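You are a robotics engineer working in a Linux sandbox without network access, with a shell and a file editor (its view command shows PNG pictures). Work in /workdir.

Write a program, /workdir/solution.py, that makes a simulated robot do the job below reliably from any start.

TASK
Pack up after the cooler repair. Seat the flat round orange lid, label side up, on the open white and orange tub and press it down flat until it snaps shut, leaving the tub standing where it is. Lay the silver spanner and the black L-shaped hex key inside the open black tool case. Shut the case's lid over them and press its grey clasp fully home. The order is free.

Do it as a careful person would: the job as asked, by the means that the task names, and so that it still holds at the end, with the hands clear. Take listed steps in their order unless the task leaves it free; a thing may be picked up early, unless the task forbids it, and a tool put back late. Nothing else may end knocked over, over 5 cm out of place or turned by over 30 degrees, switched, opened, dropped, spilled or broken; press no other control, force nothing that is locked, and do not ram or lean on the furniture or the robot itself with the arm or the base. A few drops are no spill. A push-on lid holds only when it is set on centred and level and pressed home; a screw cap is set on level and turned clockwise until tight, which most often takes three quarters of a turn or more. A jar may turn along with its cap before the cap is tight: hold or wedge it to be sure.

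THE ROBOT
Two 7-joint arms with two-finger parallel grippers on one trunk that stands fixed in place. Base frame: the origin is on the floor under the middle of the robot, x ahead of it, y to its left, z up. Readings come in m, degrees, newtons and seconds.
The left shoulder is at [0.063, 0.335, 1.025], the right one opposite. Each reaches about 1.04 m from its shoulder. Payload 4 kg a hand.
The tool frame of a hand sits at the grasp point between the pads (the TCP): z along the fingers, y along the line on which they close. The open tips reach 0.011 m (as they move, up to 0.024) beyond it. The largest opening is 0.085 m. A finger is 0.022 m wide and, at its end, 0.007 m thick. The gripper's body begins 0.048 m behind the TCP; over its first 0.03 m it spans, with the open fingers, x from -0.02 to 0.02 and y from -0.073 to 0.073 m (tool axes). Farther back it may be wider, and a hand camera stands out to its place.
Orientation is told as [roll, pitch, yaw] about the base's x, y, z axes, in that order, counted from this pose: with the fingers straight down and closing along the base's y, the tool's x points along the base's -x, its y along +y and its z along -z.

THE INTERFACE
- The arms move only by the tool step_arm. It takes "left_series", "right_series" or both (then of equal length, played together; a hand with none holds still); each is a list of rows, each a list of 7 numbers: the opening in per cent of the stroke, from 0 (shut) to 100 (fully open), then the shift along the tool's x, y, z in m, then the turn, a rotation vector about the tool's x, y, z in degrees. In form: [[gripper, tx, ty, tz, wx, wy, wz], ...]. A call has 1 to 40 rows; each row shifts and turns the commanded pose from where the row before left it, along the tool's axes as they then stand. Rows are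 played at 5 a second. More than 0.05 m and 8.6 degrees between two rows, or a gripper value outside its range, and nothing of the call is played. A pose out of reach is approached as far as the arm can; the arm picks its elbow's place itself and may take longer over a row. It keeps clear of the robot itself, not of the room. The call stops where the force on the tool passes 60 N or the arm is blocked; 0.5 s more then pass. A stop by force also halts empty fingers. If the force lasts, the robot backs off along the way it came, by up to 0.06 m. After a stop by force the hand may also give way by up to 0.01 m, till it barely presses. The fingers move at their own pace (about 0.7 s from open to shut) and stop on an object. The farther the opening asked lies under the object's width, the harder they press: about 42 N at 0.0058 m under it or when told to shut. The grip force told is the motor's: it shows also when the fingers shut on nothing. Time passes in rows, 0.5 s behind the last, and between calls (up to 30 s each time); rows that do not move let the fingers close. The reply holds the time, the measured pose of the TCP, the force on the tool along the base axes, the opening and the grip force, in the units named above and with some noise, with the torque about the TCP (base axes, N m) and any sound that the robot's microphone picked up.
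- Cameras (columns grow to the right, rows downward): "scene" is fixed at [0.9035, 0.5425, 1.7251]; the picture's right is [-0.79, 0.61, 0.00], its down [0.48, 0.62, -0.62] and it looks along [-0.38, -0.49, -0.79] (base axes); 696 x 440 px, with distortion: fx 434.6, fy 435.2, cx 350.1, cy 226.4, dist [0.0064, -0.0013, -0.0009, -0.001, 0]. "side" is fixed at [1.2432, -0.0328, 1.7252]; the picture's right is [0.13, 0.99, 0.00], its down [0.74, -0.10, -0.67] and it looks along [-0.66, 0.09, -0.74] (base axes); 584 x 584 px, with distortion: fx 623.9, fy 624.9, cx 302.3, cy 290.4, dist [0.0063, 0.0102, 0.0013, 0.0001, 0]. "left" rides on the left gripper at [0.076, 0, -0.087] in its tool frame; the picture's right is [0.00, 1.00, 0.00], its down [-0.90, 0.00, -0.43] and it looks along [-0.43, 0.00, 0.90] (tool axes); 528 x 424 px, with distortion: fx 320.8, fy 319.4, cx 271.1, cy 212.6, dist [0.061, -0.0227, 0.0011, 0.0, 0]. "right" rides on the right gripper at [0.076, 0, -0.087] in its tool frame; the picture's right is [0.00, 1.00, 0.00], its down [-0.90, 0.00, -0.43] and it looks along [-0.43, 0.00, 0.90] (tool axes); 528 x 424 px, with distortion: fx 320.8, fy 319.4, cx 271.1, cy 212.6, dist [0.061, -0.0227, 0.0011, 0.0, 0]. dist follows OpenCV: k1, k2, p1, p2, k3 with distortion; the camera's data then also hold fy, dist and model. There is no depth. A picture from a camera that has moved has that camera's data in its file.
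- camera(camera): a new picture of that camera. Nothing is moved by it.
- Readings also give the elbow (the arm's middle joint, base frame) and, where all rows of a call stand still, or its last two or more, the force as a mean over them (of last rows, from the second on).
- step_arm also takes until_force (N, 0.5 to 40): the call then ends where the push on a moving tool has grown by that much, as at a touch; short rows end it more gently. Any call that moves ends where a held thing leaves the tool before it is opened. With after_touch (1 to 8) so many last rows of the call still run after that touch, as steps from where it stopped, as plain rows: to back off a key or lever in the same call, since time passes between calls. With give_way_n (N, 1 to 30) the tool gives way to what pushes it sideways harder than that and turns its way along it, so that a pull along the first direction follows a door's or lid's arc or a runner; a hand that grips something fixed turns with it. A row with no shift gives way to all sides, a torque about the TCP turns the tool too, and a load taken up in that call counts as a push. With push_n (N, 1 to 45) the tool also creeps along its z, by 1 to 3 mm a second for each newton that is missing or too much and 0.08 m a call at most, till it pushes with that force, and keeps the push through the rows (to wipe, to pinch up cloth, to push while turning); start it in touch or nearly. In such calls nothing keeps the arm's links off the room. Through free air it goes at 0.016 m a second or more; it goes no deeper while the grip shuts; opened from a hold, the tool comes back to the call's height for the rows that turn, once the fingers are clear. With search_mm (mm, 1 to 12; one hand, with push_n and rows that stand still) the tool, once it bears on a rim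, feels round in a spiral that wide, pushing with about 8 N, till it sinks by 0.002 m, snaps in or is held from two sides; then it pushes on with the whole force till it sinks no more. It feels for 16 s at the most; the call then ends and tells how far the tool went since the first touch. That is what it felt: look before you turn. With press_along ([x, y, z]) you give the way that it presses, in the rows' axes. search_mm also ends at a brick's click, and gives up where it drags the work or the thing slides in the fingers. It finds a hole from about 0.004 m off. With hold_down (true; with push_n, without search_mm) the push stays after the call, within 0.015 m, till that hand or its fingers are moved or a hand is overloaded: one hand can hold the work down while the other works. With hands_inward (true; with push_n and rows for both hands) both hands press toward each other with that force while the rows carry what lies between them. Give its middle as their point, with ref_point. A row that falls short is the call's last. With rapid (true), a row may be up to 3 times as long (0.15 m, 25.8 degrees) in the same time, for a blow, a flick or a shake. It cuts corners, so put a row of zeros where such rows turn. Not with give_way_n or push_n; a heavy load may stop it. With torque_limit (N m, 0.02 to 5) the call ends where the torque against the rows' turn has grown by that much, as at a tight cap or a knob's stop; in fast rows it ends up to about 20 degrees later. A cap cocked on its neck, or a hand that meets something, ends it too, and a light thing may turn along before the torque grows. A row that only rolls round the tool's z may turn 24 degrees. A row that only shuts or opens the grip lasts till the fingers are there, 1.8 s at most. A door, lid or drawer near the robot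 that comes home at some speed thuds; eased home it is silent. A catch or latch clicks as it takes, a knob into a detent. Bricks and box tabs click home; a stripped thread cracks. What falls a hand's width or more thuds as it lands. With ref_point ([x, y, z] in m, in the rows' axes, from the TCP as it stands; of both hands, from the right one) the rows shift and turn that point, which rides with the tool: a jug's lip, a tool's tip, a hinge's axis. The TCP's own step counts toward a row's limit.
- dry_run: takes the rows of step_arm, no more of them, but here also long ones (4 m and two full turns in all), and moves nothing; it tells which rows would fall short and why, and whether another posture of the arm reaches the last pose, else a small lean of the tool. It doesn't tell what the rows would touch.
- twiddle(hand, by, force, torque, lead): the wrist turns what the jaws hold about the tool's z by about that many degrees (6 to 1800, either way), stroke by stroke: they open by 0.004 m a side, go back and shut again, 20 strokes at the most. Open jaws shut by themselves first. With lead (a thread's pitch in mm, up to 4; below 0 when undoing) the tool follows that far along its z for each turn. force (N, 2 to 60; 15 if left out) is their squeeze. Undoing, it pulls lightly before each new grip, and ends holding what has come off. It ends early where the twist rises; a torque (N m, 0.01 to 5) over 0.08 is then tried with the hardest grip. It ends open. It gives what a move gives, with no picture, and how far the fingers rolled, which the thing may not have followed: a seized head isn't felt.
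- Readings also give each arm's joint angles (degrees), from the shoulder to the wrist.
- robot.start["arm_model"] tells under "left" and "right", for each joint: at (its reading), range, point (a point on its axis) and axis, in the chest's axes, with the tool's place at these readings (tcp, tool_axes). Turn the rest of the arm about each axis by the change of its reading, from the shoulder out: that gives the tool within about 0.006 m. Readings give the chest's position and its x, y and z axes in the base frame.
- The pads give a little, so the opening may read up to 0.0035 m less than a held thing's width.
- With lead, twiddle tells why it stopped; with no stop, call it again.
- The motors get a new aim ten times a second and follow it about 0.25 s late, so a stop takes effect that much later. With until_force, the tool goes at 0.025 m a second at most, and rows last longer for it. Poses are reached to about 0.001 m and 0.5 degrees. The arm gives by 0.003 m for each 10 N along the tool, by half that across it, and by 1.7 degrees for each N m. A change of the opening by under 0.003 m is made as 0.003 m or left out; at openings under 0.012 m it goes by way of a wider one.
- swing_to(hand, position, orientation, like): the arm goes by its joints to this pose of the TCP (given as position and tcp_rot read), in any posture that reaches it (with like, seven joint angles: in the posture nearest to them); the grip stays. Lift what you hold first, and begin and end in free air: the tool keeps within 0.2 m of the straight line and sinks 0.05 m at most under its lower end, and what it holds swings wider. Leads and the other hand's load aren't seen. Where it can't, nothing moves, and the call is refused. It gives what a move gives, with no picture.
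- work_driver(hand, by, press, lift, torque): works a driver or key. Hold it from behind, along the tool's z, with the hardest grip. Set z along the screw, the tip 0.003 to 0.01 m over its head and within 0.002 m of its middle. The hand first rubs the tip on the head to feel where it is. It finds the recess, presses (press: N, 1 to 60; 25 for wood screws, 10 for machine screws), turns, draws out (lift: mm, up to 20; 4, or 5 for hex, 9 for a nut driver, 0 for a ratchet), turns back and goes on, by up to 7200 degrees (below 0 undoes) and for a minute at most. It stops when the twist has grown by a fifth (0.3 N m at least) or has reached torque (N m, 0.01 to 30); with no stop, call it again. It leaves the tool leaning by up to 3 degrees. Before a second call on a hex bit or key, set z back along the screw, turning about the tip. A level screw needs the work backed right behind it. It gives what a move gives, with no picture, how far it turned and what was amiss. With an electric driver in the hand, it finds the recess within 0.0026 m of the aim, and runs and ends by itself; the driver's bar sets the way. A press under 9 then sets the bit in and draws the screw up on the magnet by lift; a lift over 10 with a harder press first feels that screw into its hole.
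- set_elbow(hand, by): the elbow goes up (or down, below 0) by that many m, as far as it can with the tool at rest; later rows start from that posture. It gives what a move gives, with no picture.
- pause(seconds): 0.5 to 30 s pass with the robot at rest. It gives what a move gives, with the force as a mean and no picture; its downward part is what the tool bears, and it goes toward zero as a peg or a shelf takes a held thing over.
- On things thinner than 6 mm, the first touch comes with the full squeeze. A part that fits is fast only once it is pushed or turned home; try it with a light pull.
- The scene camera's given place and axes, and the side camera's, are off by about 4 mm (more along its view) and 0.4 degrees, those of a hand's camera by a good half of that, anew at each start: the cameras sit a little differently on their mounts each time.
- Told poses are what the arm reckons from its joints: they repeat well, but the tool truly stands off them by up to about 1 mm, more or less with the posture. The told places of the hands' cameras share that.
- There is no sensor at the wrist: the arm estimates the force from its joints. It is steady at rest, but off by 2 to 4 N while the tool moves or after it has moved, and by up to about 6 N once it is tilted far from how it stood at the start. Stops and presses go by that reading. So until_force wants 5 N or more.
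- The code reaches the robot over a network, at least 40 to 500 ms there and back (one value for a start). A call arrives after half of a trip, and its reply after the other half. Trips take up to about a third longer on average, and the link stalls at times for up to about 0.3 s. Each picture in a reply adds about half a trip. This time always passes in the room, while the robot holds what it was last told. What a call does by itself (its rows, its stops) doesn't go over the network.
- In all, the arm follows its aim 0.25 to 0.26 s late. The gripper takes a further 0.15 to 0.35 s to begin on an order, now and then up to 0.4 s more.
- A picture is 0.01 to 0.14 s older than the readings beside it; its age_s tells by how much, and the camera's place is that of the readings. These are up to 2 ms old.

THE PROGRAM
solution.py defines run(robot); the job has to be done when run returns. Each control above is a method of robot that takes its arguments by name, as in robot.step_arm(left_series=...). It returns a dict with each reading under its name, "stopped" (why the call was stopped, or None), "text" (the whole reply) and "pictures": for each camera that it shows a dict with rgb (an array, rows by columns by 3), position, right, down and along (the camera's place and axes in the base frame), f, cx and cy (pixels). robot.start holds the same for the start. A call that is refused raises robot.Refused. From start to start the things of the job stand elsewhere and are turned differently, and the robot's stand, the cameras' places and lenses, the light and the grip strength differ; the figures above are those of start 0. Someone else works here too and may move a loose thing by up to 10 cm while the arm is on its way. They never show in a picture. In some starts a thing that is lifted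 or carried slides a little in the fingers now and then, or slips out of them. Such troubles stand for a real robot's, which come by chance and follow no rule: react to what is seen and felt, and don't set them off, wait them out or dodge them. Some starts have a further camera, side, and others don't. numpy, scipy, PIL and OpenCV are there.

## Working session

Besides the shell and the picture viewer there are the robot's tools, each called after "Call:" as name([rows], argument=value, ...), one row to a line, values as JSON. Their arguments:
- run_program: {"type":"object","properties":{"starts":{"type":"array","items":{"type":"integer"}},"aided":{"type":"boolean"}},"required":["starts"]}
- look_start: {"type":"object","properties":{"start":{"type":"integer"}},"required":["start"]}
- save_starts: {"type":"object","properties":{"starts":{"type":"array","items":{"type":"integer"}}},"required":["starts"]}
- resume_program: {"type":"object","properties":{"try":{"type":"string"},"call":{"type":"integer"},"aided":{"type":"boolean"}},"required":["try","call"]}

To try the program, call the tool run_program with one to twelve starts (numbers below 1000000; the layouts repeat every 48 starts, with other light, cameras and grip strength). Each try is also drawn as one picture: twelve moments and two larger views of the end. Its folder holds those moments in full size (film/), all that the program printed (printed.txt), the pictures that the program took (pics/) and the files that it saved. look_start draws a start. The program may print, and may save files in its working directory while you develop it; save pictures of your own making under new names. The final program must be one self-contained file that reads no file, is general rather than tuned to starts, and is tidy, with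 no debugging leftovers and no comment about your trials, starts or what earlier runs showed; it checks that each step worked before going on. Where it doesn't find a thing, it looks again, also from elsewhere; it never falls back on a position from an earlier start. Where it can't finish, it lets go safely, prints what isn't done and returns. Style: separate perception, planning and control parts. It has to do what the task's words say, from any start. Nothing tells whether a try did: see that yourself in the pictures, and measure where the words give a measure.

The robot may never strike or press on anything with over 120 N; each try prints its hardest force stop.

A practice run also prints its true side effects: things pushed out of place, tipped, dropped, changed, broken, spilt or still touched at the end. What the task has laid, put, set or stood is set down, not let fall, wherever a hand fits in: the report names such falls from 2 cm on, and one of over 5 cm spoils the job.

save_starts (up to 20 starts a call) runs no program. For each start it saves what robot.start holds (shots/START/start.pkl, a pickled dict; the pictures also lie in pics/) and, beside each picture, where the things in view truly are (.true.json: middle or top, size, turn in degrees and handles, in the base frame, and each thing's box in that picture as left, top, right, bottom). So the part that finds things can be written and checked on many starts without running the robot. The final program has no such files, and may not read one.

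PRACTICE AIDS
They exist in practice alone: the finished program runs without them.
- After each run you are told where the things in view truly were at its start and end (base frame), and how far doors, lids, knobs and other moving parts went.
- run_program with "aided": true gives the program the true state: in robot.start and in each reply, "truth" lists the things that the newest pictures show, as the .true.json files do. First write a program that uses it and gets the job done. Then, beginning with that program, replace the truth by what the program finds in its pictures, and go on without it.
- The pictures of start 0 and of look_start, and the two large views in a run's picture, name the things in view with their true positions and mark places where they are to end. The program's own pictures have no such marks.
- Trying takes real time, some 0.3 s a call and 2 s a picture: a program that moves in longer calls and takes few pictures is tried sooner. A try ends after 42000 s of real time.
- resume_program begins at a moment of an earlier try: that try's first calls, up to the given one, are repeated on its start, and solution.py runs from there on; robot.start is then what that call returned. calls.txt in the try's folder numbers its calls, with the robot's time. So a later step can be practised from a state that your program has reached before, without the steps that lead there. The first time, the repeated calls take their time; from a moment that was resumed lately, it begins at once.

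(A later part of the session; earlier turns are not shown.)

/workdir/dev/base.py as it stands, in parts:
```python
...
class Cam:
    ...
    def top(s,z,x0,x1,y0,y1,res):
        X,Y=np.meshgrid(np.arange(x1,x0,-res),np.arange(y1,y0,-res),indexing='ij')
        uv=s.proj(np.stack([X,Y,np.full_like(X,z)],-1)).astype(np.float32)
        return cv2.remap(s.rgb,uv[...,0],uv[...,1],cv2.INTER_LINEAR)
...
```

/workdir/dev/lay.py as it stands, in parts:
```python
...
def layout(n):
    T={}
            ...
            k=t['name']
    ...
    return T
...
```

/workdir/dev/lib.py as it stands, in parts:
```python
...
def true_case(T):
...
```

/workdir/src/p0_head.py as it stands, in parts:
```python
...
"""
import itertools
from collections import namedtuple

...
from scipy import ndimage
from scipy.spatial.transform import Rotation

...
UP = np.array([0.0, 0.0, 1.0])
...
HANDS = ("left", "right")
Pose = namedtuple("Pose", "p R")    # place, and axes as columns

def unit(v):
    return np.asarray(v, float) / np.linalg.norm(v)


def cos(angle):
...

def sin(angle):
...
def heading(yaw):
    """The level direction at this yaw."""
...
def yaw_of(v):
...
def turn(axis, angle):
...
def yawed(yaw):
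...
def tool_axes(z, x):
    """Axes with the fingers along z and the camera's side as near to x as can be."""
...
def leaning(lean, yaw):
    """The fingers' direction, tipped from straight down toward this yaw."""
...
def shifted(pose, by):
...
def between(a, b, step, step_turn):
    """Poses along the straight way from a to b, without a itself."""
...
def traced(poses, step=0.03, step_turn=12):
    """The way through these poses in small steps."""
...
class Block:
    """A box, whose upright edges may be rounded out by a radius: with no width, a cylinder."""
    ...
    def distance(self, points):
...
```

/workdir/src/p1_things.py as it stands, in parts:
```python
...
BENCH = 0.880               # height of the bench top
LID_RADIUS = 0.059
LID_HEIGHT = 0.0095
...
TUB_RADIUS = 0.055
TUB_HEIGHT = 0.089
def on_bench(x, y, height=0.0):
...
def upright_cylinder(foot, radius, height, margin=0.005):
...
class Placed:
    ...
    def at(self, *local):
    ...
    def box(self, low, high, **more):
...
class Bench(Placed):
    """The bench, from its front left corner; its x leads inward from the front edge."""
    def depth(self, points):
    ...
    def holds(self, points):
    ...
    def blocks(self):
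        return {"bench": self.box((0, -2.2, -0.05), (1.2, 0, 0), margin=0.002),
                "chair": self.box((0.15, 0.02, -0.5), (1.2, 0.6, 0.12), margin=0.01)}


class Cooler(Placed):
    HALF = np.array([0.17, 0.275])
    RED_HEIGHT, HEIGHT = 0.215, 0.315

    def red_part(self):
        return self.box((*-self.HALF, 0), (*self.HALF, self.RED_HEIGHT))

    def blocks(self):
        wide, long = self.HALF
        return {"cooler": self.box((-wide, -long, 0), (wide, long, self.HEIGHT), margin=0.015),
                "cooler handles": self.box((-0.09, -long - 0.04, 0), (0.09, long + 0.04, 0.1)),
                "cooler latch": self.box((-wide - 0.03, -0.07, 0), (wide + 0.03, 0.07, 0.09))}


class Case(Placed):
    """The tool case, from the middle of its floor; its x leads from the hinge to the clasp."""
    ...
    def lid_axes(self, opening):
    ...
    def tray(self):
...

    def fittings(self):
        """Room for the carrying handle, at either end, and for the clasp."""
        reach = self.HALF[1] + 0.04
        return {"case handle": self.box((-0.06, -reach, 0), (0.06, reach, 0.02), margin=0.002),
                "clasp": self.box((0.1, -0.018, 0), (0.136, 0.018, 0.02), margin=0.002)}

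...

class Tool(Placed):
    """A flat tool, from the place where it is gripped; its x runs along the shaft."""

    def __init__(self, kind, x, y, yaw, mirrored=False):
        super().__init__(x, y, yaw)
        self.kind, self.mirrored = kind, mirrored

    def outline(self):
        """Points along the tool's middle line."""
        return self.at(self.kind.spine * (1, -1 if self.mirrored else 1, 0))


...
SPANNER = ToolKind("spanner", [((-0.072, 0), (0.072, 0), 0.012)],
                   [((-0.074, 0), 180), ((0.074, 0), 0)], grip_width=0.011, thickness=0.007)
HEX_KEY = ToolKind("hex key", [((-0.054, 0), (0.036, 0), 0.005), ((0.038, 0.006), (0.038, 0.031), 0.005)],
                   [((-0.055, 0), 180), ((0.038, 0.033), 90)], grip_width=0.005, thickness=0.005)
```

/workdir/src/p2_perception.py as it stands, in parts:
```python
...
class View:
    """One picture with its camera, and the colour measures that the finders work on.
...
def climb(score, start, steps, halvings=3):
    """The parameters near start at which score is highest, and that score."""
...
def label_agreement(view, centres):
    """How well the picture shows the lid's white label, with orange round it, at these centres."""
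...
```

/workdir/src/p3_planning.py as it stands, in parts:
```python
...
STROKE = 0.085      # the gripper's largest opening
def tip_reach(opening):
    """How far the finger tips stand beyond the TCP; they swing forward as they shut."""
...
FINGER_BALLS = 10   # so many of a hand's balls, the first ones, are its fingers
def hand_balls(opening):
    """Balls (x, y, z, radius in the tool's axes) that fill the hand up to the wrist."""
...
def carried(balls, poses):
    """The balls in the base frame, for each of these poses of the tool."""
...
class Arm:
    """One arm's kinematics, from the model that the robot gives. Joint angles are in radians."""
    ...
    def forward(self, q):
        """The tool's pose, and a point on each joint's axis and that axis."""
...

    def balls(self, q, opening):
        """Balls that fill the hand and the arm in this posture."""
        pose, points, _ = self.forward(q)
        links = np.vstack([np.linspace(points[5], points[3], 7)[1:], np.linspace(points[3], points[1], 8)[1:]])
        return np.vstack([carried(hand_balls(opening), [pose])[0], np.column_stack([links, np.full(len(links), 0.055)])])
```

View /workdir/tmp/m1.png

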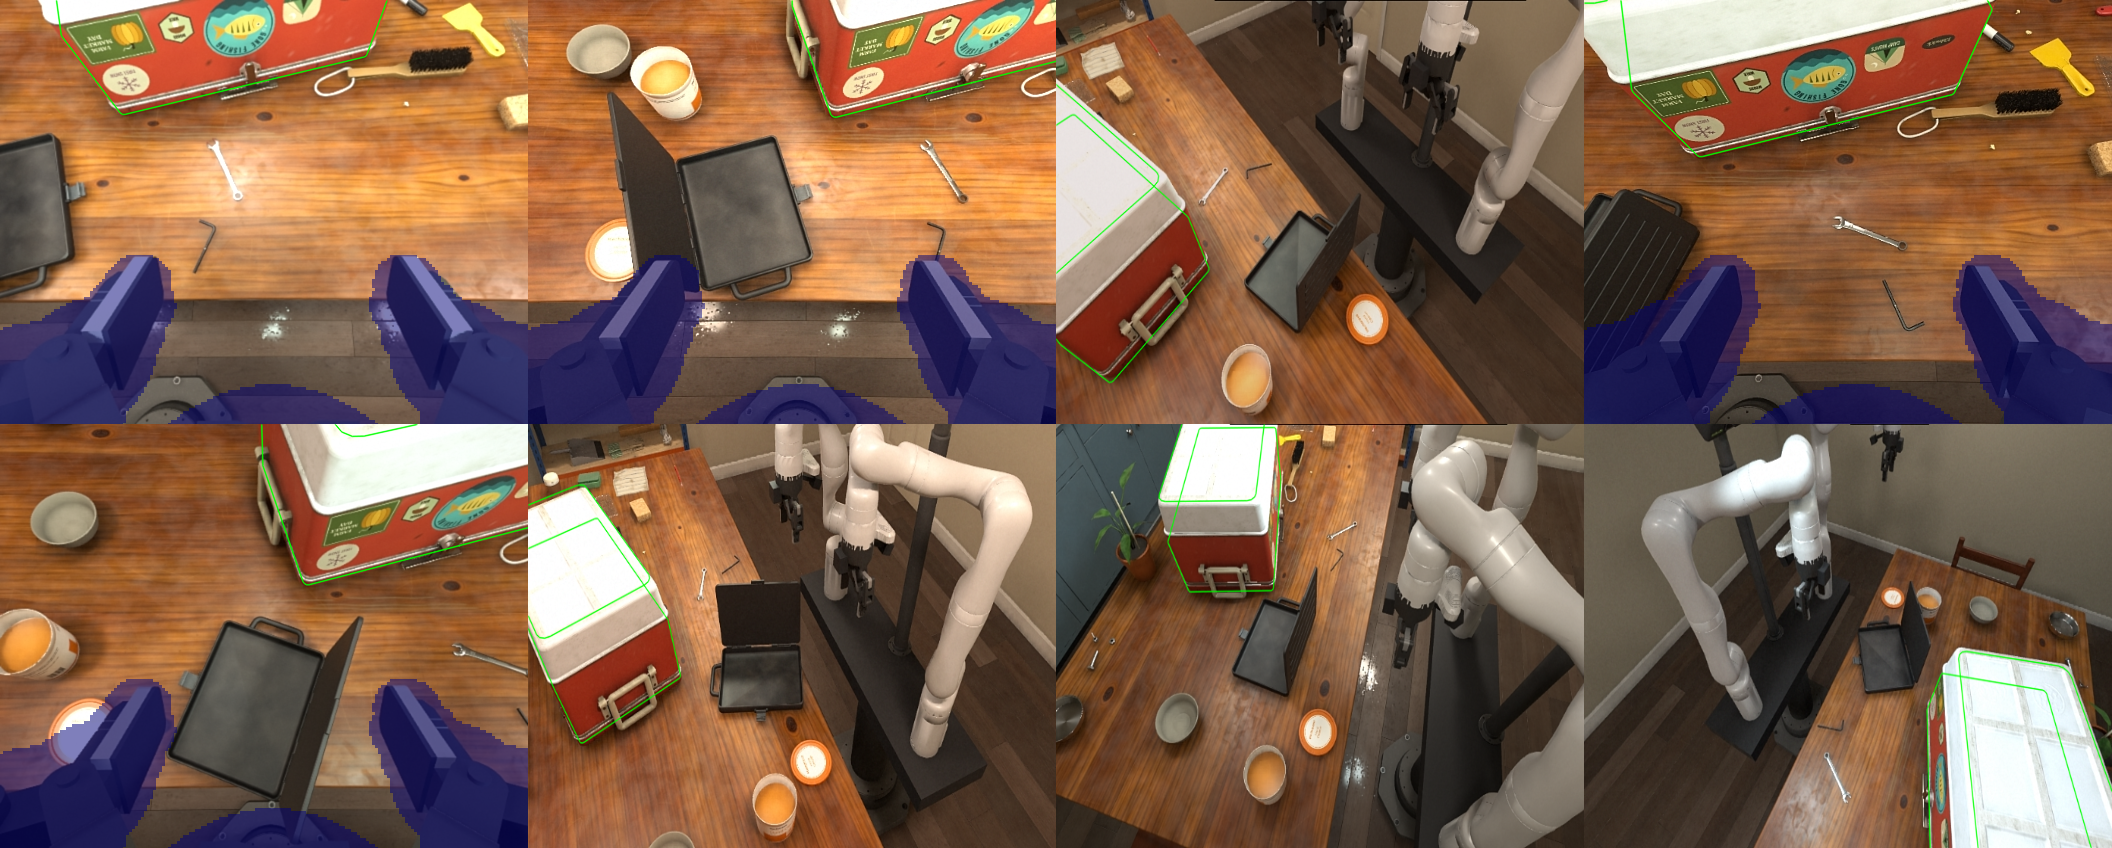

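```bash
cd /workdir/src && python3 - <<'E'
p='p1_things.py'; s=open(p).read()
s=s.replace('''    HALF = np.array([0.17, 0.275])
    RED_HEIGHT, HEIGHT = 0.215, 0.315
''','''    HALF = np.array([0.162, 0.275])
    RED_HEIGHT, HEIGHT = 0.19, 0.315
''').replace('''        return {"cooler": self.box((-wide, -long, 0), (wide, long, self.HEIGHT), margin=0.015),
                "cooler handles": self.box((-0.09, -long - 0.04, 0), (0.09, long + 0.04, 0.1)),
                "cooler latch": self.box((-wide - 0.03, -0.07, 0), (wide + 0.03, 0.07, 0.09))}''',
'''        return {"cooler": self.box((-wide, -long, 0), (wide, long, self.HEIGHT), margin=0.018),
                "cooler handles": self.box((-0.085, -long - 0.035, 0), (0.085, long + 0.035, 0.1), margin=0.01),
                "cooler latch": self.box((-wide - 0.025, -0.06, 0), (wide + 0.025, 0.06, 0.08), margin=0.01)}''')
s=s.replace('''        return {"bench": self.box((0, -2.2, -0.05), (1.2, 0, 0), margin=0.002),''','''        return {"bench": self.box((0, -2.2, -0.3), (1.2, 0, 0), margin=0.002),''')
old=s[s.index('    def fittings(self):'):s.index('class Tool(Placed)')]
s=s.replace(old,'''    def flap(self):
        """The clasp, as it sticks out when it is open."""
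        half = self.FLAP_WIDTH / 2
        return self.box((self.HALF[0], -half, 0.006), (self.CLASP[0] + self.FLAP_LENGTH, half, 0.016), margin=0.002)

    def handle(self):
        return self.box((-0.055, -self.HALF[1] - 0.037, 0), (0.055, -self.HALF[1], 0.02), margin=0.002)

    def blocks(self):
        return {"case": self.tray(), "case lid": self.lid(), "case handle": self.handle(), "clasp": self.flap()}

    def room_inside(self, points):
        """How far these points lie inside the walls, at the least."""
        return (self.INNER - np.abs((points - self.origin) @ self.axes)[..., :2]).min((-1, -2))


''')
s+='''class Scene:
    """What is known of the bench and the things on it. Of lid and tub: the middle of the top."""

    def __init__(self):
        self.bench = self.cooler = self.case = self.tub = self.lid = None
        self.tools, self.clutter = {}, []

    def blocks(self):
        blocks = {f"clutter {i}": block for i, block in enumerate(self.clutter)}
        for thing in (self.bench, self.cooler, self.case):
            blocks.update(thing.blocks() if thing else {})
        if self.tub is not None:
            blocks["tub"] = upright_cylinder(on_bench(*self.tub[:2]), TUB_RADIUS, TUB_HEIGHT)
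        if self.lid is not None:
            blocks["lid"] = upright_cylinder(self.lid - UP * LID_HEIGHT, LID_RADIUS, LID_HEIGHT, 0.002)
        return blocks

    def standing(self, but=()):
        """The things on the bench, which hide it from a camera."""
        return [block for name, block in self.blocks().items()
                if not name.startswith(("bench", "chair", "clutter", *but))]


'''
open(p,'w').write(s)

p='p3_planning.py'; s=open(p).read()
s=s[:s.index('    def balls(self, q, opening):')]+'''    def link_balls(self, q):
        """Balls that fill the forearm and the outer part of the upper arm."""
        _, points, _ = self.forward(q)
        centres = np.vstack([np.linspace(points[5], points[3], 7)[1:], np.linspace(points[3], points[1], 8)[1:6]])
        return np.column_stack([centres, np.full(len(centres), 0.055)])

    def balls(self, q, hand):
        """The hand's balls and the links', in this posture."""
        return np.vstack([carried(hand, [self.forward(q)[0]])[0], self.link_balls(q)])

    def stretch(self, poses):
        """How far the wrist is from the shoulder, for each pose."""
        return np.linalg.norm([pose.p - self.WRIST * pose.R[:, 2] - self.shoulder for pose in poses], axis=1)

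    def solve(self, goal, q, rounds=25):
        """The posture near q that reaches the pose, whatever the joints' ranges; or None."""
        for _ in range(rounds):
            pose, points, axes = self.forward(q)
            error = np.r_[goal.p - pose.p, 0.3 * Rotation.from_matrix(goal.R @ pose.R.T).as_rotvec()]
            if error @ error < 1e-7:
                return q
            J = np.vstack([np.cross(axes, pose.p - points).T, 0.3 * axes.T])
            change = J.T @ np.linalg.solve(J @ J.T + 1e-4 * np.eye(6), error)
            q = q + change * min(1, 0.5 / np.abs(change).max())
        return None

    def within(self, q, spare=0.07):
        return q is not None and (q > self.low + spare).all() and (q < self.high - spare).all()

    def follow(self, q, poses):
        """The postures that the arm runs through along these poses, or None if it cannot."""
        postures = []
        for pose in poses:
            before, q = q, self.solve(pose, q, 12)
            if not self.within(q) or np.abs(q - before).max() > 0.7:
                return None
            postures.append(q)
        return postures

    def strain(self, q):
        """How awkward a posture is: near the joints' ends, twisted, or with a straight wrist."""
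        nearness = np.minimum(q - self.low, self.high - q)
        return (2 * np.sum(np.maximum(0.4 - nearness, 0) ** 2) + 0.1 * q[2] ** 2 + 0.015 * (q[4] ** 2 + q[6] ** 2)
                + max(0.3 - abs(q[5]), 0))

    def postures(self, pose):
        """Different postures that reach the pose with the elbow up, the easiest first."""
        wrist = pose.p - self.WRIST * pose.R[:, 2] - self.shoulder
        found = []
        for twist, (roll, bend) in itertools.product((0, -0.7, 0.7), ((0, 1), (1.6, 1.2), (-1.6, 1.2), (0, -0.7))):
            q = np.array([-np.arctan2(wrist[1], wrist[0]) + twist, 0.4, twist, 1.5, roll, bend, 0.0])
            spin = self.forward(q)[0].R.T @ pose.R[:, 0]
            q[6] = np.arctan2(spin[1], spin[0])
            q = self.solve(pose, q)
            if q is not None:
                q = (q + np.pi) % (2 * np.pi) - np.pi
                if self.within(q) and all(np.abs(q - other).max() > 0.25 for other in found):
                    found.append(q)
        return sorted(found, key=self.strain)


class Option:
    """One way to do a step: a hand, the poses it goes through, and what that costs.

    touches names the things that the fingers may touch, ignores those left out of the check.
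    load holds balls for what the hand carries. Further details become attributes.
    """

    def __init__(self, cost, hand, poses, opening=0.0, touches=(), ignores=(), load=None, **details):
        self.cost, self.hand, self.poses, self.opening = cost, hand, poses, opening
        self.touches, self.ignores, self.load = touches, ignores, load
        self.postures = self.route = None   # filled in by the planner; no route means a straight way
        vars(self).update(details)


def loaded_hand(opening, load):
    """A hand's balls with its load's put first, and how many of them are meant to touch things."""
    balls = hand_balls(opening)
    return (balls, FINGER_BALLS) if load is None else (np.vstack([load, balls]), FINGER_BALLS + len(load))


class Planner:
    """Picks among options those that the arm reaches clear of everything, and finds the way there."""
    ENOUGH_ROOM = 0.025
    TRAVEL_ROOM = 0.02
    LONGEST, SHORTEST = 0.726, 0.25     # from shoulder to wrist

    def __init__(self, arms, scene, postures):
        self.arms, self.postures = arms, dict(postures)
        self.blocks = scene.blocks()
        self.blocks["pole"] = Block((-0.05, 0, 1.3), (0, 0, 0.6), radius=0.03, margin=0.015)
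        self.blocks["platform"] = Block((0.05, 0, 0.7), (0.125, 0.46, 0.04), margin=0.015)
        for hand, arm in arms.items():
            self.blocks[hand + " shoulder"] = Block(arm.shoulder - 0.14 * UP, (0, 0, 0.16), radius=0.05)

    def supposing(self, hand, q):
        """A planner for the time when this arm stands in that posture."""
        later = copy.copy(self)
        later.postures = {**self.postures, hand: q}
        return later

    def other_arm(self, hand):
        other = other_hand(hand)
        return self.arms[other].balls(self.postures[other], hand_balls(STROKE / 2))

    def room(self, balls, other_arm, touching=0, touches=(), ignores=()):
        """The least clearance of these balls (poses by balls by 4); the first ones may touch some things."""
        least = 1.0
        for name, block in self.blocks.items():
            if name not in ignores:
                mine = balls[:, touching:] if name in touches else balls
                least = min(least, (block.distance(mine[..., :3]) - mine[..., 3]).min() - block.margin)
        flat = balls.reshape(-1, 4)
        return min(least, (cdist(flat[:, :3], other_arm[:, :3]) - flat[:, 3:] - other_arm[:, 3]).min() - 0.015)

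    def plans(self, options, tries=40):
        """The options that can be done, the best first, each with its postures and route."""
        others = {hand: self.other_arm(hand) for hand in HANDS}
        ranked = []
        for option in options:
            stretch = self.arms[option.hand].stretch(option.poses)
            if stretch.max() > self.LONGEST or stretch.min() < self.SHORTEST:
                continue
            balls, touching = loaded_hand(option.opening, option.load)
            room = self.room(carried(balls, traced(option.poses)), others[option.hand],
                             touching, option.touches, option.ignores)
            if room > 0:
                option.cost += 1.5 * max(1 - room / self.ENOUGH_ROOM, 0) ** 2 + 15 * max(stretch.max() - 0.7, 0)
                ranked.append(option)
        ranked.sort(key=lambda option: option.cost)
        ready = []
        for option in ranked[:tries] + [None]:
            ready.sort(key=lambda plan: plan.cost)
            while ready and (option is None or ready[0].cost < option.cost + 0.2 or len(ready) > 7):
                plan = ready.pop(0)
                if plan.route is None or self.find_route(plan, others[plan.hand]):
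                    yield plan
            if option and self.find_postures(option, others[option.hand]):
                ready.append(option)

    def best(self, options):
        return next(self.plans(options), None)

    def travelling_hand(self, option):
        """Empty hands travel open, so that their camera sees."""
        return loaded_hand(STROKE if option.load is None else option.opening, option.load)[0]

    def clear_on_the_way(self, hand, postures, balls, other_arm):
        """Whether a way keeps its distance; near its ends, no more than the ends have is asked."""
        rooms = np.array([self.room(self.arms[hand].balls(q, balls)[None], other_arm) for q in postures])
        count = np.arange(len(rooms))
        asked = np.minimum(rooms[0] + 0.003 * count, rooms[-1] + 0.003 * count[::-1]) - 0.004
        return rooms[-1] > 0 and (rooms > np.minimum(asked, self.TRAVEL_ROOM)).all()

    def find_postures(self, option, other_arm):
        arm, now = self.arms[option.hand], self.postures[option.hand]
        way = traced(option.poses)
        firsts = [(q, True) for q in arm.postures(way[0])[:4]]
        straight = arm.follow(now, between(arm.forward(now)[0], way[0], 0.03, 8))
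        if straight and self.clear_on_the_way(option.hand, [now] + straight, self.travelling_hand(option), other_arm):
            firsts.insert(0, (straight[-1], False))
        found = []
        for first, swung in firsts:
            postures = arm.follow(first, way)
            if postures and self.room(np.array([arm.link_balls(q) for q in postures]), other_arm) > 0.01:
                travel = 0.25 + 0.04 * np.abs(first - now).max() if swung else 0
                found.append((max(map(arm.strain, postures)) + travel, postures, [] if swung else None))
        if found:
            strain, option.postures, option.route = min(found, key=lambda entry: entry[0])
            option.cost += strain
        return bool(found)

    def find_route(self, option, other_arm):
        """Postures to swing through to the option's first one: directly, or by way of higher ones."""
        hand, arm = option.hand, self.arms[option.hand]
        start, goal = self.postures[hand], option.postures[0]
        balls = self.travelling_hand(option)

        def raised(q):
            pose = arm.forward(q)[0]
            shifts = [0.1 * UP, -0.1 * pose.R[:, 2], 0.2 * UP - 0.06 * pose.R[:, 2], (1.27 - pose.p[2]) * UP]
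            ways = [arm.follow(q, between(pose, shifted(pose, shift), 0.05, 90)) for shift in shifts]
            return [way[-1] for way in ways if way]

        def drawn_in(q):
            return np.array([q[0], -0.2, 0.0, 1.3, q[4], np.clip(q[5], -1.3, 1.3), q[6]])

        nodes = [start, goal] + raised(start) + raised(goal) + [drawn_in(start), drawn_in(goal)]
        queue, done = [(0.0, [0])], set()
        while queue:
            length, path = heapq.heappop(queue)
            if path[-1] in done:
                continue
            if len(path) > 1:
                a, b = nodes[path[-2]], nodes[path[-1]]
                steps = np.linspace(a, b, int(np.abs(b - a).max() / 0.07) + 2)
                if not self.clear_on_the_way(hand, steps, balls, other_arm):
                    continue
            done.add(path[-1])
            if path[-1] == 1:
                option.route = [q for i, j in zip(path, path[1:]) for q in self.short_swings(arm, nodes[i], nodes[j])]
                return True
            for j in set(range(len(nodes))) - done:
                heapq.heappush(queue, (length + 0.3 + np.linalg.norm(nodes[j] - nodes[path[-1]]), path + [j]))
        return False

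    def short_swings(self, arm, a, b):
        """The swing from a to b, cut into pieces in each of which the tool keeps near a straight line."""
        places = np.array([arm.forward(q)[0].p for q in np.linspace(a, b, 7)])
        astray = np.linalg.norm(places - np.linspace(places[0], places[-1], 7), axis=1).max()
        if astray < 0.1 and places[:, 2].min() > min(places[0, 2], places[-1, 2]) - 0.025:
            return [b]
        return self.short_swings(arm, a, (a + b) / 2) + self.short_swings(arm, (a + b) / 2, b)


# ---------------------------------------------------------------- ways to look and to press

CAMERA_PLACE = np.array([0.076, 0.0, -0.087])   # in the tool's axes
CAMERA_AIM = 15     # what lies this far from the fingers' direction shows above their tips
FINGER_HALF_WIDTH, FINGER_END = 0.011, 0.007


def survey_pose(y, x=0.46):
    """High over the bench's front, with the camera looking down and ahead."""
    return Pose(np.array([x, y, 1.35]), tool_axes(leaning(43, 0), heading(0)))


def parking_options(hand):
    side = 1 if hand == "left" else -1
    return [Option(0.3 * i, hand, [survey_pose(side * y, 0.42)], STROKE) for i, y in enumerate((0.42, 0.52, 0.62))]


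def viewing_options(planner, target, hands=HANDS, distances=(0.4, 0.48), avoid=()):
    """Poses from which a hand's camera has a free sight of the target, away from the eyes in avoid."""
    for hand in hands:
        outward = yaw_of(target - planner.arms[hand].shoulder)
        other_arm = planner.other_arm(hand)
        for far, tilt, swivel in itertools.product(distances, (5, 18, 32, 44), (0, -35, 35, -70, 70)):
            sight = leaning(tilt, outward + swivel)
            eye = target - far * sight
            line = np.linspace(target - 0.12 * sight, eye, 10)
            if planner.room(np.column_stack([line, np.linspace(0.05, 0.02, 10)])[None], other_arm) < -0.01:
                continue
            across = np.cross(UP, heading(outward + swivel))
            R = tool_axes(turn(across, -CAMERA_AIM) @ sight, heading(outward + swivel) + UP)
            seen_before = sum(np.linalg.norm(eye - old) < 0.15 for old in avoid)
            yield Option(tilt / 50 + abs(swivel) / 300 + far + seen_before, hand,
                         [Pose(eye - R @ CAMERA_PLACE, R)], STROKE)


def tip_on(point, R, opening=0.0):
    """The pose in which the lowest part of the finger tips is on the point."""
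    half = np.array([FINGER_HALF_WIDTH, opening / 2 + FINGER_END])
    lowest = -half * np.clip(R[2, :2] / 0.15, -1, 1)
    tips = point - R[:, :2] @ lowest
    tips[2] = point[2] + np.abs(R[2, :2]) @ half
    return Pose(tips - tip_reach(opening) * R[:, 2], R)


def backed_off(pose, far):
    return shifted(pose, -far * pose.R[:, 2])


def fingertip_axes(planner, hand, point, leans, swivels):
    """(cost, axes) for shut fingers that come down on a point: upright and unturned costs least."""
    outward = yaw_of(point - planner.arms[hand].shoulder)
    for lean in leans:
        for swivel, spin in itertools.product(swivels if lean else (0,), (0, -60, 60, -110, 110)):
            R = tool_axes(leaning(lean, outward + swivel), heading(outward + swivel)) @ yawed(spin)
            yield lean / 50 + abs(swivel) / 400 + abs(spin) / 300, R


def stroke_options(planner, points, touches, hands=HANDS):
    """Shut finger tips come down on the first point and go on through the others."""
    for hand in hands:
        for cost, R in fingertip_axes(planner, hand, points[0], (0, 12, 22, 31, 38), (0, -30, 30)):
            poses = [tip_on(point, R) for point in points]
            yield Option(cost, hand, [backed_off(poses[0], 0.12), *poses, shifted(poses[-1], 0.03 * UP),
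                                      backed_off(poses[-1], 0.1)], touches=touches)


# ---------------------------------------------------------------- ways to stow a tool

def tool_opening(kind):
    return kind.grip_width + 0.019


def tool_grip_pose(tool, lean_along, lean_across, side, level):
    along, across = tool.axes[:, 0], tool.axes[:, 1]
    z = -UP + np.tan(np.radians(lean_along)) * along + np.tan(np.radians(lean_across)) * across
    R = tool_axes(z, side * along)
    pose = tip_on(tool.origin + UP * (level + 0.0004), R, tool.kind.grip_width)
    return shifted(pose, across * ((tool.origin + UP * (level + 0.002) - pose.p) @ R[:, 1]) / (across @ R[:, 1]))


def tool_grip_options(tool, level):
    touches = ("bench", "case") if level else ("bench",)
    for hand, along, across, side in itertools.product(
            HANDS, (0, -10, 10, -19, 19, -27, 27), (0, -5, 5, -9, 9), (1, -1)):
        grip = tool_grip_pose(tool, along, across, side, level)
        hover = backed_off(grip, 0.11)
        yield Option(abs(along) / 40 + (across / 8) ** 2, hand, [hover, grip, shifted(grip, 0.03 * UP), hover],
                     tool_opening(tool.kind), touches, leans=(along, across, side))


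def tool_load(tool, grip):
    """Balls for the held tool, in the hand's axes."""
    centres = (tool.outline() + UP * 0.003 - grip.p) @ grip.R
    return np.column_stack([centres, np.full(len(centres), 0.011)])


def tool_place_options(planner, hand, tool, grip, level, case, laid):
    """Places on the case's floor, clear of its walls and of the tools laid there."""
    spots = np.array(list(itertools.product(np.linspace(-0.06, 0.06, 9), np.linspace(-0.09, 0.09, 13), [0])))
    places = case.at(spots)
    taken = np.vstack([other.outline() for other in laid] + [np.zeros(3)])
    arm, load = planner.arms[hand], tool_load(tool, shifted(grip, -level * UP))
    for spin in range(0, 360, 15):
        outlines = places[:, None] + (tool.outline() - tool.origin) @ yawed(spin).T
        to_walls = case.room_inside(outlines)
        to_tools = np.linalg.norm(outlines[:, :, None] - taken, axis=-1).min((1, 2))
        R = yawed(spin) @ grip.R
        poses = [Pose(p, R) for p in places + yawed(spin) @ (grip.p - tool.origin) + (Case.FLOOR - level) * UP]
        stretch = arm.stretch(poses)
        costs = (30 * np.maximum(0.04 - to_walls, 0) + 20 * np.maximum(0.055 - to_tools, 0)
                 + 15 * np.maximum(stretch - 0.68, 0) + 6 * np.maximum(0.02 - spots[:, 0], 0)
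                 + (0 if laid else 4 * np.maximum(0.045 - np.abs(spots[:, 1]), 0)))
        costs[(to_walls < 0.018) | (to_tools < 0.032) | (stretch > planner.LONGEST)] = np.inf
        for i in np.argsort(costs)[:5]:
            if np.isfinite(costs[i]):
                low = shifted(poses[i], 0.04 * UP)
                yield Option(costs[i], hand, [backed_off(low, 0.09), low, poses[i]], tool_opening(tool.kind),
                             ("bench", "case", "case handle", "clasp"), load=load,
                             laid=Tool(tool.kind, *places[i][:2], tool.yaw + spin, tool.mirrored))


def plan_tool_transfer(planner, tool, level, case, laid):
    """A grip on the tool with which it can also be laid flat in the case."""
    def places(option):
        return tool_place_options(planner, option.hand, tool, option.poses[1], level, case, laid)

    def reaches_case(option):
        return next(places(option), None) is not None

    found = []
    for grip in planner.plans(filter(reaches_case, tool_grip_options(tool, level))):
        if found and (len(found) > 3 or grip.cost + 0.6 > min(found)[0]):
            break
        place = planner.supposing(grip.hand, grip.postures[-1]).best(places(grip))
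        if place:
            found.append((grip.cost + place.cost, len(found), grip))
    return min(found)[2] if found else None


# ---------------------------------------------------------------- ways to shut the case

STRADDLE_OPENING, STRADDLE_DEPTH = 0.046, 0.02


def straddle_poses(case, side, z, radius, flip):
    """The open fingers take the lid's side edge between them, lower it and draw out from under it."""
    outward = side * case.axes[:, 1]
    nearly_shut = np.degrees((0.003 + 0.014 / np.hypot(z[0], z[1])) / radius)
    openings = np.linspace(case.opening, nearly_shut, 11)
    poses = []
    for opening, play in zip(openings, [0.009, 0.005] + [0] * 9):
        along, _, over = case.lid_axes(opening).T
        edge = case.at(Case.HINGE) + radius * along + Case.HALF[1] * outward - 0.002 * over
        y = unit(np.cross(z, along))
        y *= np.sign(y @ over)
        tcp = edge + (STRADDLE_OPENING / 2 - play) * y + (STRADDLE_DEPTH - tip_reach(STRADDLE_OPENING)) * z
        poses.append(Pose(tcp, np.column_stack([np.cross(flip * y, z), flip * y, z])))
    sliding_off = shifted(poses[-1], 0.026 * outward)
    return [backed_off(poses[0], 0.09), *poses, sliding_off, backed_off(sliding_off, 0.08)], openings


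def lowering_options(case):
    body = hand_balls(STRADDLE_OPENING)[FINGER_BALLS:]
    for side, lean, swivel, radius, flip in itertools.product(
            (1, -1), (42, 52, 62), (0, -18, 18, -35, 35), (0.17, 0.13, 0.1), (1, -1)):
        z = leaning(lean, case.yaw - side * 90 + swivel)
        poses, openings = straddle_poses(case, side, z, radius, flip)
        balls = carried(body, poses[1:-2])
        room = min((case.lid(opening).distance(b[:, :3]) - b[:, 3]).min() for opening, b in zip(openings, balls))
        if room > 0.004:
            for hand in HANDS:
                yield Option(abs(lean - 55) / 40 + (swivel / 40) ** 2 + 8 * (0.17 - radius), hand, poses,
                             STRADDLE_OPENING, ("case", "case handle"), ("case lid",), way=(side, z, radius, flip))


PINCH_OPENING = 0.043


def clasp_pose(case, R, out, up):
    """The pose in which the finger tips' edge toward the case is this far out and up from the clasp's pivot."""
    ahead = case.axes[:, 0]
    side = np.sign(R[:, 0] @ ahead) * FINGER_HALF_WIDTH * R[:, 0]
    sinking = max(side[2] * -2, 0)
    return Pose(case.at(Case.CLASP) + out * ahead + (up + sinking) * UP + side - tip_reach(0.02) * R[:, 2], R)


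def clasp_axes(case, lean, side):
    return tool_axes(leaning(lean, case.yaw), side * case.axes[:, 0])


def clasp_lift(case, lean, side, farther=0.0):
    """The fingers come down beside the open flap, pinch it, and raise it along its arc."""
    R, slope = clasp_axes(case, lean, side), np.tan(np.radians(max(lean, 0)))
    out = max(0.0195 + 0.007 * slope, 0.007 + 0.03 * slope) + farther
    arc = [clasp_pose(case, R, out - 0.025 * (1 - cos(t)), 0.025 * sin(t) - 0.008) for t in range(0, 51, 10)]
    return [shifted(arc[0], 0.035 * UP), *arc]


def clasp_push(case, lean, side):
    """Where the shut fingers stand before the raised flap."""
    return clasp_pose(case, clasp_axes(case, lean, side), 0.034, 0.013)


def clasp_options(case):
    for hand, lean, side in itertools.product(HANDS, (0, -12, -24, 10, 18, 24, 29, 33, 37), (1, -1)):
        lift, push = clasp_lift(case, lean, side), clasp_push(case, lean, side)
        hover = backed_off(lift[1], 0.1)
        poses = [hover, *lift, shifted(push, 0.012 * case.axes[:, 0]), shifted(push, -0.018 * case.axes[:, 0])]
        yield Option((max(lean, 0) / 22) ** 2 + abs(lean) / 60, hand, poses, PINCH_OPENING,
                     ("bench", "clasp"), ("case", "case lid"), lean=lean, side=side)


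def holding_poses(case, back, R):
    touch = tip_on(case.at(-back, 0, Case.TOP), R)
    return [backed_off(touch, 0.1), shifted(touch, 0.015 * UP), touch]


def holding_options(planner, hand, case):
    """The other hand's finger tips hold the shut lid down, in line with the clasp."""
    for back in (0.01, 0.04, 0.06):
        point = case.at(-back, 0, Case.TOP)
        for cost, R in fingertip_axes(planner, hand, point, (0, 20, 33, 45, 54), (0, -30, 30, -60, 60)):
            yield Option(0.6 * cost + 5 * back, hand, holding_poses(case, back, R),
                         touches=("case", "case lid"), back=back)


def plan_clasping(planner, case):
    """A way for one hand at the clasp that leaves the other room to hold the case."""
    found = []
    for pinch in itertools.islice(planner.plans(clasp_options(case)), 5):
        if found and pinch.cost + 0.8 > min(found)[0]:
            break
        hold = plan_holding(planner, pinch, case)
        if hold:
            found.append((pinch.cost + hold.cost, len(found), pinch))
    return min(found)[2] if found else None


def plan_holding(planner, pinch, case):
    """The other hand's way, clear of the pinching arm wherever that goes."""
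    hand = other_hand(pinch.hand)
    arm, fingers = planner.arms[pinch.hand], hand_balls(PINCH_OPENING)
    swept = np.vstack([arm.balls(q, fingers) for q in pinch.postures[2::3] + pinch.postures[-1:]])

    def leaves_room(option):
        balls = carried(hand_balls(0), option.poses[-1:])[0]
        return (cdist(balls[:, :3], swept[:, :3]) - balls[:, 3:] - swept[:, 3]).min() > 0.025

    options = filter(leaves_room, holding_options(planner, hand, case))
    return planner.supposing(pinch.hand, pinch.postures[0]).best(options)


# ---------------------------------------------------------------- ways to put the lid on the tub

OVER_EDGE = 0.028   # the lid's middle stays this far inside the bench's edge
LID_BITE, LID_OPENING = 0.012, 0.038


def lid_grip_pose(bench, lid, yaw, roll):
    """Level fingers, one over the other, on the rim that juts over the bench's edge."""
    z = heading(bench.yaw + yaw)
    tips = lid - (LID_RADIUS - LID_BITE) * heading(bench.yaw + np.clip(yaw, -27, 27))
    tips[2] = BENCH + 0.0058
    return Pose(tips - tip_reach(LID_HEIGHT) * z, np.column_stack([np.cross(roll * UP, z), roll * UP, z]))


def lid_grip_options(bench, lid):
    inward = bench.axes[:, 0]
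    for hand, yaw, roll in itertools.product(HANDS, (0, *range(15, 76, 10), *range(-15, -76, -10)), (1, -1)):
        grip = lid_grip_pose(bench, lid, yaw, roll)
        lifted = [shifted(grip, up * UP + far * inward) for up, far in ((0.024, 0), (0.06, 0.02), (0.095, 0.05))]
        yield Option((max(abs(yaw) - 35, 0) / 25) ** 2, hand, [backed_off(grip, 0.05), grip, *lifted],
                     LID_OPENING, ("bench",), ("lid",), way=(yaw, roll))


def lid_load(in_hand):
    """Balls for the lid, whose top's middle is at in_hand in the tool's axes."""
    angles = np.arange(0, 360, 30)
    centres = in_hand * (1, 0, 1) + 0.051 * np.column_stack([cos(angles), 0 * angles, sin(angles)])
    return np.column_stack([centres, np.full(len(centres), 0.009)])


def lid_place_poses(tub, in_hand, R):
    """The lid is laid on the rim as near the middle as the lower finger lets it, then pushed on."""
    z, tip = R[:, 2], tip_reach(LID_HEIGHT)
    aside = max(abs(in_hand[0]) - FINGER_HALF_WIDTH, 0)
    short = np.sqrt((TUB_RADIUS + 0.005) ** 2 - aside ** 2) - (in_hand[2] - tip)
    laid = Pose(tub - short * z - R @ (in_hand * (1, 0, 1)) + (LID_HEIGHT / 2 + 0.0007) * UP, R)
    pushed = Pose(tub - (LID_RADIUS - 0.003 + tip_reach(0)) * z - 0.001 * UP, R)
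    above = shifted(laid, 0.025 * UP)
    return [backed_off(above, 0.115), above, laid, backed_off(laid, 0.035),
            backed_off(pushed, short + 0.018), pushed, backed_off(shifted(pushed, 0.02 * UP), 0.08)]


def lid_place_options(hand, tub, in_hand, R):
    for spin in range(-180, 180, 12):
        yield Option(abs(spin) / 200, hand, lid_place_poses(tub, in_hand, yawed(spin) @ R), LID_OPENING,
                     ("tub",), load=lid_load(in_hand))


def plan_lid_grip(planner, bench, lid, tub):
    """A grip on the jutting lid from which it can be taken to the tub."""
    found = []
    for grip in itertools.islice(planner.plans(lid_grip_options(bench, lid)), 6):
        if found and grip.cost + 0.5 > min(found)[0]:
            break
        pose, later = grip.poses[1], planner.supposing(grip.hand, grip.postures[-1])
        later.blocks = {name: block for name, block in planner.blocks.items() if name != "lid"}
        place = later.best(lid_place_options(grip.hand, tub, (lid - pose.p) @ pose.R, pose.R))
        if place:
            found.append((grip.cost + place.cost + (place.route is not None), len(found), grip))
    if not found:
        return None
    total, _, grip = min(found)
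    grip.cost = total
    return grip


def plan_lid_slide(planner, scene):
    """The place on the bench's edge to which the lid can be slid, and from which it can be taken."""
    bench, lid = scene.bench, scene.lid
    in_the_way = scene.standing(but=("lid",)) + scene.clutter
    nearest = lid - (bench.depth(lid) - OVER_EDGE) * bench.axes[:, 0]
    found = []
    for aside in (0, 0.04, -0.04, 0.08, -0.08, 0.13, -0.13, 0.18, -0.18):
        goal = nearest + aside * bench.axes[:, 1]
        if found and min(found)[0] < 1.6 + 4 * abs(aside):
            break
        rooms = np.min([block.distance(np.linspace(lid, goal, 12)) for block in in_the_way], axis=0)
        if bench.holds(goal + 0.07 * bench.axes[:, 1]) and rooms.min() > min(LID_RADIUS + 0.004, rooms[0] - 0.002):
            grip = plan_lid_grip(planner, bench, goal, scene.tub)
            if grip:
                found.append((grip.cost + 4 * abs(aside), tuple(goal)))
    return np.array(min(found)[1]) if found else None


'''
open(p,'w').write(s)
p='p0_head.py'; s=open(p).read()
s=s.replace('import itertools\n','import copy\nimport heapq\nimport itertools\n').replace('from scipy.spatial.transform','from scipy.spatial.distance import cdist\nfrom scipy.spatial.transform')
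s=s.replace('''def unit(v):''','''def other_hand(hand):
    return "right" if hand == "left" else "left"


def unit(v):''')
open(p,'w').write(s)
E
cd /workdir && cat >> dev/lib.py <<'E'
sys.path.insert(0,'/workdir/dev')
from lay import layout
def true_scene(n):
    T=layout(n); st=pickle.load(open(f'/workdir/shots/{n}/start.pkl','rb')); sc=Scene()
    V=[View(st['pictures'][c],np.zeros((0,4))) for c in st['pictures'] if c not in HANDS]
    if 'lid' in T: lid=np.array(T['lid']['centre'])
    else: lid=max((on_bench(x,y,LID_HEIGHT) for x in np.arange(0.37,0.58,0.05) for y in(0.22,0.27,0.32)),key=lambda c:max(climb(lambda p:label_agreement(v,c+[*p,0]),(0,0),(0.004,0.004),1)[1] for v in V))
    lid[2]=BENCH+LID_HEIGHT; sc.lid=lid; sc.bench=Bench(lid[0]-0.09,lid[1]+0.33,0); sc.cooler=Cooler(*(sc.bench.origin[:2]+[0.606,-0.935]),16)
    sc.case=true_case(T); sc.tub=on_bench(*T['hand cleaner tub']['centre'][:2],TUB_HEIGHT); sc.clutter=[upright_cylinder(on_bench(lid[0]+0.41,lid[1]+0.09),0.07,0.05)]
    for k in(SPANNER,HEX_KEY):
        t=T[k.name]; c=np.array(t['centre'])+(yawed(t['yaw'])@[0.007,-0.0155,0] if k is HEX_KEY else 0); sc.tools[k.name]=Tool(k,c[0],c[1],t['yaw'])
    return st,sc
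E
cat > dev/t_plan.py <<'E'
exec(open('/workdir/dev/lib.py').read())
def d(o,*a): return 'NONE' if o is None else f"{o.hand[0]}{o.cost:.1f}{'' if o.route is None else 's%d'%len(o.route)}"+''.join(f' {x}' for x in a)
def test(n):
    st,sc=true_scene(n); arms={h:Arm(st,h) for h in HANDS}; Q={h:arms[h].postures(survey_pose(y,0.42))[0] for h,y in(('left',0.42),('right',-0.42))}; o=f'{n} '; t0=time.time(); laid=[]
    for k,t in sc.tools.items():
        P=Planner(arms,sc,Q); g=plan_tool_transfer(P,t,0,sc.case,laid)
        p=g and P.supposing(g.hand,g.postures[-1]).best(tool_place_options(P,g.hand,t,g.poses[1],0,sc.case,laid))
        o+=f'{k[0]}:{d(g,g and g.leans[:2])}>{d(p)} '
        if p: laid.append(p.laid)
    t1=time.time(); P=Planner(arms,sc,Q); l=P.best(lowering_options(sc.case)); o+=f'low:{d(l,l and round(float(np.degrees(np.arccos(-l.way[1][2])))),l and l.way[2])} '
    t2=time.time(); sc.case.opening=0; P=Planner(arms,sc,Q); c=plan_clasping(P,sc.case); h=c and plan_holding(P,c,sc.case); o+=f'clasp:{d(c,c and c.lean)} hold:{d(h,h and round(float(np.degrees(np.arccos(-h.poses[0].R[2,2])))),h and h.back)} '
    t3=time.time(); goal=plan_lid_slide(P,sc)
    if goal is None: o+='slide NONE'
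    else:
        s=P.best(stroke_options(P,[sc.lid,goal],('lid','bench'))); g=plan_lid_grip(P,sc.bench,goal,sc.tub); o+=f'slide {goal[1]-sc.lid[1]:.2f} {d(s)} grip:{d(g,g.way)} '
        sc.lid=sc.tub+0.005*UP; P=Planner(arms,sc,Q); o+='press:'+d(P.best(stroke_options(P,[sc.lid],('lid','tub'))))
    return o+' t'+str(np.diff([t0,t1,t2,t3,time.time()]).round().astype(int))
from multiprocessing import Pool
for r in Pool(2).imap(test,eval(sys.argv[1])): print(r,flush=True)
E
OMP_NUM_THREADS=1 python3 dev/t_plan.py 'range(36)'
```

```text
0 s:r0.5 (19, 0)>r1.0s2 h:r0.6 (19, 0)>r1.3s2 low:l0.4 52 0.17 clasp:l2.6s1 29 hold:r2.2s3 54 0.06 slide NONE t[ 5  0  2 12]
1 s:NONE>NONE h:l1.8s2 (-27, -5)>l1.3s2 low:l0.5 42 0.17 clasp:NONE hold:NONE slide -0.18 l0.0 grip:l2.0s5 (25, -1) press:l0.2 t[21  1  0 31]
2 s:NONE>NONE h:r1.4s2 (-27, -5)>r0.9 low:r0.4 52 0.17 clasp:r1.3s2 18 hold:l0.7 20 0.06 slide NONE t[ 3  1  1 21]
3 s:r1.3s2 (27, 0)>r1.1s3 h:r0.0 (0, 0)>r1.8s3 low:l0.6 52 0.17 clasp:l0.1 0 hold:r0.5 20 0.01 slide NONE t[6 1 1 8]
4 s:r0.8s1 (-19, 0)>r0.7 h:r1.4s1 (27, -5)>r1.6 low:r0.4 52 0.17 clasp:l1.0 18 hold:r0.9 33 0.04 slide NONE t[ 4  1  1 12]
5 s:r0.3s1 (0, 0)>r1.1s2 h:r0.6 (-19, 0)>r1.7s4 low:l0.5s2 52 0.17 clasp:l0.1 0 hold:r0.5s1 0 0.04 slide -0.13 l0.0 grip:l1.8s5 (35, -1) press:l0.2 t[ 6  1  1 26]
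6 s:r0.7 (-27, 0)>r1.1s2 h:r0.7 (-27, 0)>r1.8s2 low:l0.5s2 52 0.17 clasp:NONE hold:NONE slide 0.00 l0.0 grip:l2.0s5 (35, -1) press:l0.0 t[14  1  0 18]
7 s:NONE>NONE h:r0.3 (10, 0)>r0.9s2 low:r0.5s1 52 0.17 clasp:l0.0 0 hold:r1.0 45 0.06 slide -0.08 l0.2 grip:l0.6s5 (35, -1) press:l0.2 t[ 3  1  1 12]
8 s:l1.4s2 (27, 5)>l1.2s3 h:NONE>NONE low:l1.3 52 0.13 clasp:NONE hold:NONE slide -0.08 l0.0 grip:l2.0s5 (35, -1) press:l0.0 t[14  3  0 19]
9 s:r0.1 (0, 0)>r0.9 h:r0.1 (0, 0)>r0.9 low:l0.5 42 0.17 clasp:r0.1 0 hold:l0.7s1 0 0.06 slide -0.08 l0.0 grip:l2.1s5 (45, 1) press:l0.2 t[ 3  0  1 23]
10 s:r1.1 (27, 5)>r1.4s3 h:r1.5s2 (27, 5)>r2.2s3 low:r1.4 42 0.1 clasp:NONE hold:NONE slide 0.00 l0.0 grip:l0.7s5 (35, 1) press:l0.0 t[16  2  0  2]
11 s:r0.0 (0, 0)>r1.1s2 h:r0.0 (0, 0)>r1.5s3 low:l1.1s1 42 0.17 clasp:l0.1 0 hold:r0.4 0 0.06 slide NONE t[ 6  2  1 11]
12 s:r0.1 (0, 0)>r1.0s2 h:r0.6 (-19, 0)>r1.8s3 low:l0.6s2 52 0.17 clasp:l1.1 0 hold:r0.3 0 0.04 slide NONE t[ 8  1  1 15]
13 s:r0.3 (-10, 0)>r1.5s2 h:r0.8 (27, 0)>r1.3s2 low:r0.4 52 0.17 clasp:l0.0 0 hold:r0.7 33 0.04 slide NONE t[10  1  1 17]
14 s:r0.3 (-10, 0)>r1.0s2 h:r0.1 (0, 0)>r1.2 low:l0.7s3 52 0.17 clasp:r2.6s2 18 hold:l0.7 20 0.06 slide 0.00 l0.0 grip:l2.2s5 (45, 1) press:l0.3 t[ 4  1  1 23]
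15 s:NONE>NONE h:NONE>NONE low:r1.1s2 52 0.17 clasp:NONE hold:NONE slide -0.08 l0.0 grip:l2.0s5 (35, -1) press:l0.1 t[14  1  0 25]
16 s:r1.1 (27, -5)>r2.0s6 h:NONE>NONE low:l0.4 52 0.17 clasp:NONE hold:NONE slide 0.00 l0.0 grip:l0.7s5 (35, 1) press:l0.1 t[27  0  0  2]
17 s:r0.5 (-19, 0)>r0.8 h:r0.0 (0, 0)>r1.0 low:l0.2 52 0.17 clasp:l0.4 10 hold:r0.7 20 0.04 slide NONE t[4 1 1 4]
18 s:NONE>NONE h:r0.0 (0, 0)>r1.0s3 low:l0.6 42 0.17 clasp:r0.3 -12 hold:l0.9 45 0.06 slide -0.04 l0.0 grip:l2.0s5 (35, -1) press:l0.1 t[ 5  1  2 21]
19 s:r0.3 (10, 0)>r1.0s2 h:NONE>NONE low:r0.7 42 0.17 clasp:l0.0 0 hold:r0.7 20 0.06 slide NONE t[ 5  1  1 17]
20 s:r0.0 (0, 0)>r1.0s2 h:r0.3 (0, 0)>r1.0 low:r0.4 52 0.17 clasp:r1.3s2 18 hold:l0.8 20 0.06 slide -0.04 l0.0 grip:l1.9s5 (35, -1) press:l0.0 t[ 5  1  1 15]
21 s:NONE>NONE h:r0.0 (0, 0)>r0.7 low:l0.6 52 0.17 clasp:l0.1 0 hold:r0.9s1 20 0.04 slide NONE t[ 1  1  2 17]
22 s:r0.3 (-10, 0)>r1.0s2 h:r0.9 (-27, 0)>r1.4s3 low:l0.5s2 52 0.17 clasp:NONE hold:NONE slide 0.00 l0.0 grip:l0.7s5 (35, 1) press:l0.2 t[11  1  1  2]
23 s:r0.6 (-19, 0)>r1.1s2 h:r0.8 (27, 0)>r1.4s2 low:l0.7 42 0.17 clasp:r0.3s2 0 hold:l0.6 20 0.06 slide 0.00 l0.0 grip:r0.9s5 (45, 1) press:l0.0 t[9 1 1 7]
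24 s:NONE>NONE h:r0.1 (0, 0)>r1.0s2 low:r0.4 52 0.17 clasp:l0.0 0 hold:r1.0s2 20 0.06 slide NONE t[ 3  0  1 22]
25 s:l1.3s3 (27, 0)>l1.1s2 h:NONE>NONE low:l0.7s2 52 0.17 clasp:NONE hold:NONE slide -0.08 l0.0 grip:l2.0s5 (35, -1) press:l0.0 t[ 9  2  0 21]
26 s:r1.9s2 (10, 9)>r1.3s2 h:r0.4 (-10, 0)>r1.5 low:l0.5 52 0.17 clasp:r0.3s1 0 hold:l0.6 20 0.06 slide -0.13 l0.0 grip:l2.1s5 (25, 1) press:l0.9 t[ 6  1  1 30]
27 s:r0.6s1 (-10, 0)>r0.7 h:r0.1 (0, 0)>r1.2 low:l0.5 52 0.17 clasp:r0.1 0 hold:l0.6 20 0.06 slide 0.08 l0.0 grip:l4.9s4 (65, 1) press:l0.4 t[ 2  1  1 21]
28 s:NONE>NONE h:r0.0 (0, 0)>r0.7 low:l0.2 52 0.17 clasp:r1.3s2 18 hold:l0.8 33 0.04 slide 0.00 l0.0 grip:l2.2s5 (35, 1) press:l0.6 t[ 2  1  1 23]
29 s:r0.0 (0, 0)>r1.1s3 h:l0.3s2 (0, 0)>l1.3s2 low:l0.7s2 52 0.17 clasp:r2.5s2 24 hold:l1.6 45 0.06 slide NONE t[5 1 2 4]
30 s:r0.3 (10, 0)>r1.0s2 h:r0.8s1 (-19, 0)>r1.7s2 low:l0.6 42 0.17 clasp:l2.3 29 hold:r1.3 54 0.06 slide NONE t[ 9  1  1 20]
31 s:r1.4s1 (27, -5)>r0.9 h:r0.5 (0, 5)>r1.3 low:l0.5 42 0.17 clasp:r0.1 0 hold:l0.6 20 0.06 slide -0.08 l0.0 grip:l2.0s5 (35, 1) press:l0.2 t[ 4  1  1 19]
32 s:NONE>NONE h:NONE>NONE low:r2.0 52 0.1 clasp:NONE hold:NONE slide NONE t[10  0  0 10]
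33 s:r0.7 (27, 0)>r0.8 h:r0.3 (-10, 0)>r1.1 low:l0.5 52 0.17 clasp:r0.3s1 0 hold:l0.6 20 0.06 slide NONE t[ 2  1  1 27]
34 s:NONE>NONE h:r0.6s1 (10, 0)>r0.6 low:l0.2 52 0.17 clasp:r1.3s2 18 hold:l0.8 33 0.04 slide 0.00 l0.0 grip:l2.0s5 (35, 1) press:l0.4 t[ 1  0  1 21]
35 s:r1.4s1 (27, 5)>r0.9 h:r0.7 (-27, 0)>r2.1s2 low:l0.5 52 0.17 clasp:r0.5s2 -12 hold:l0.4 20 0.01 slide -0.08 l0.0 grip:l1.9s5 (35, -1) press:l0.2 t[ 8  1  1 26]
```

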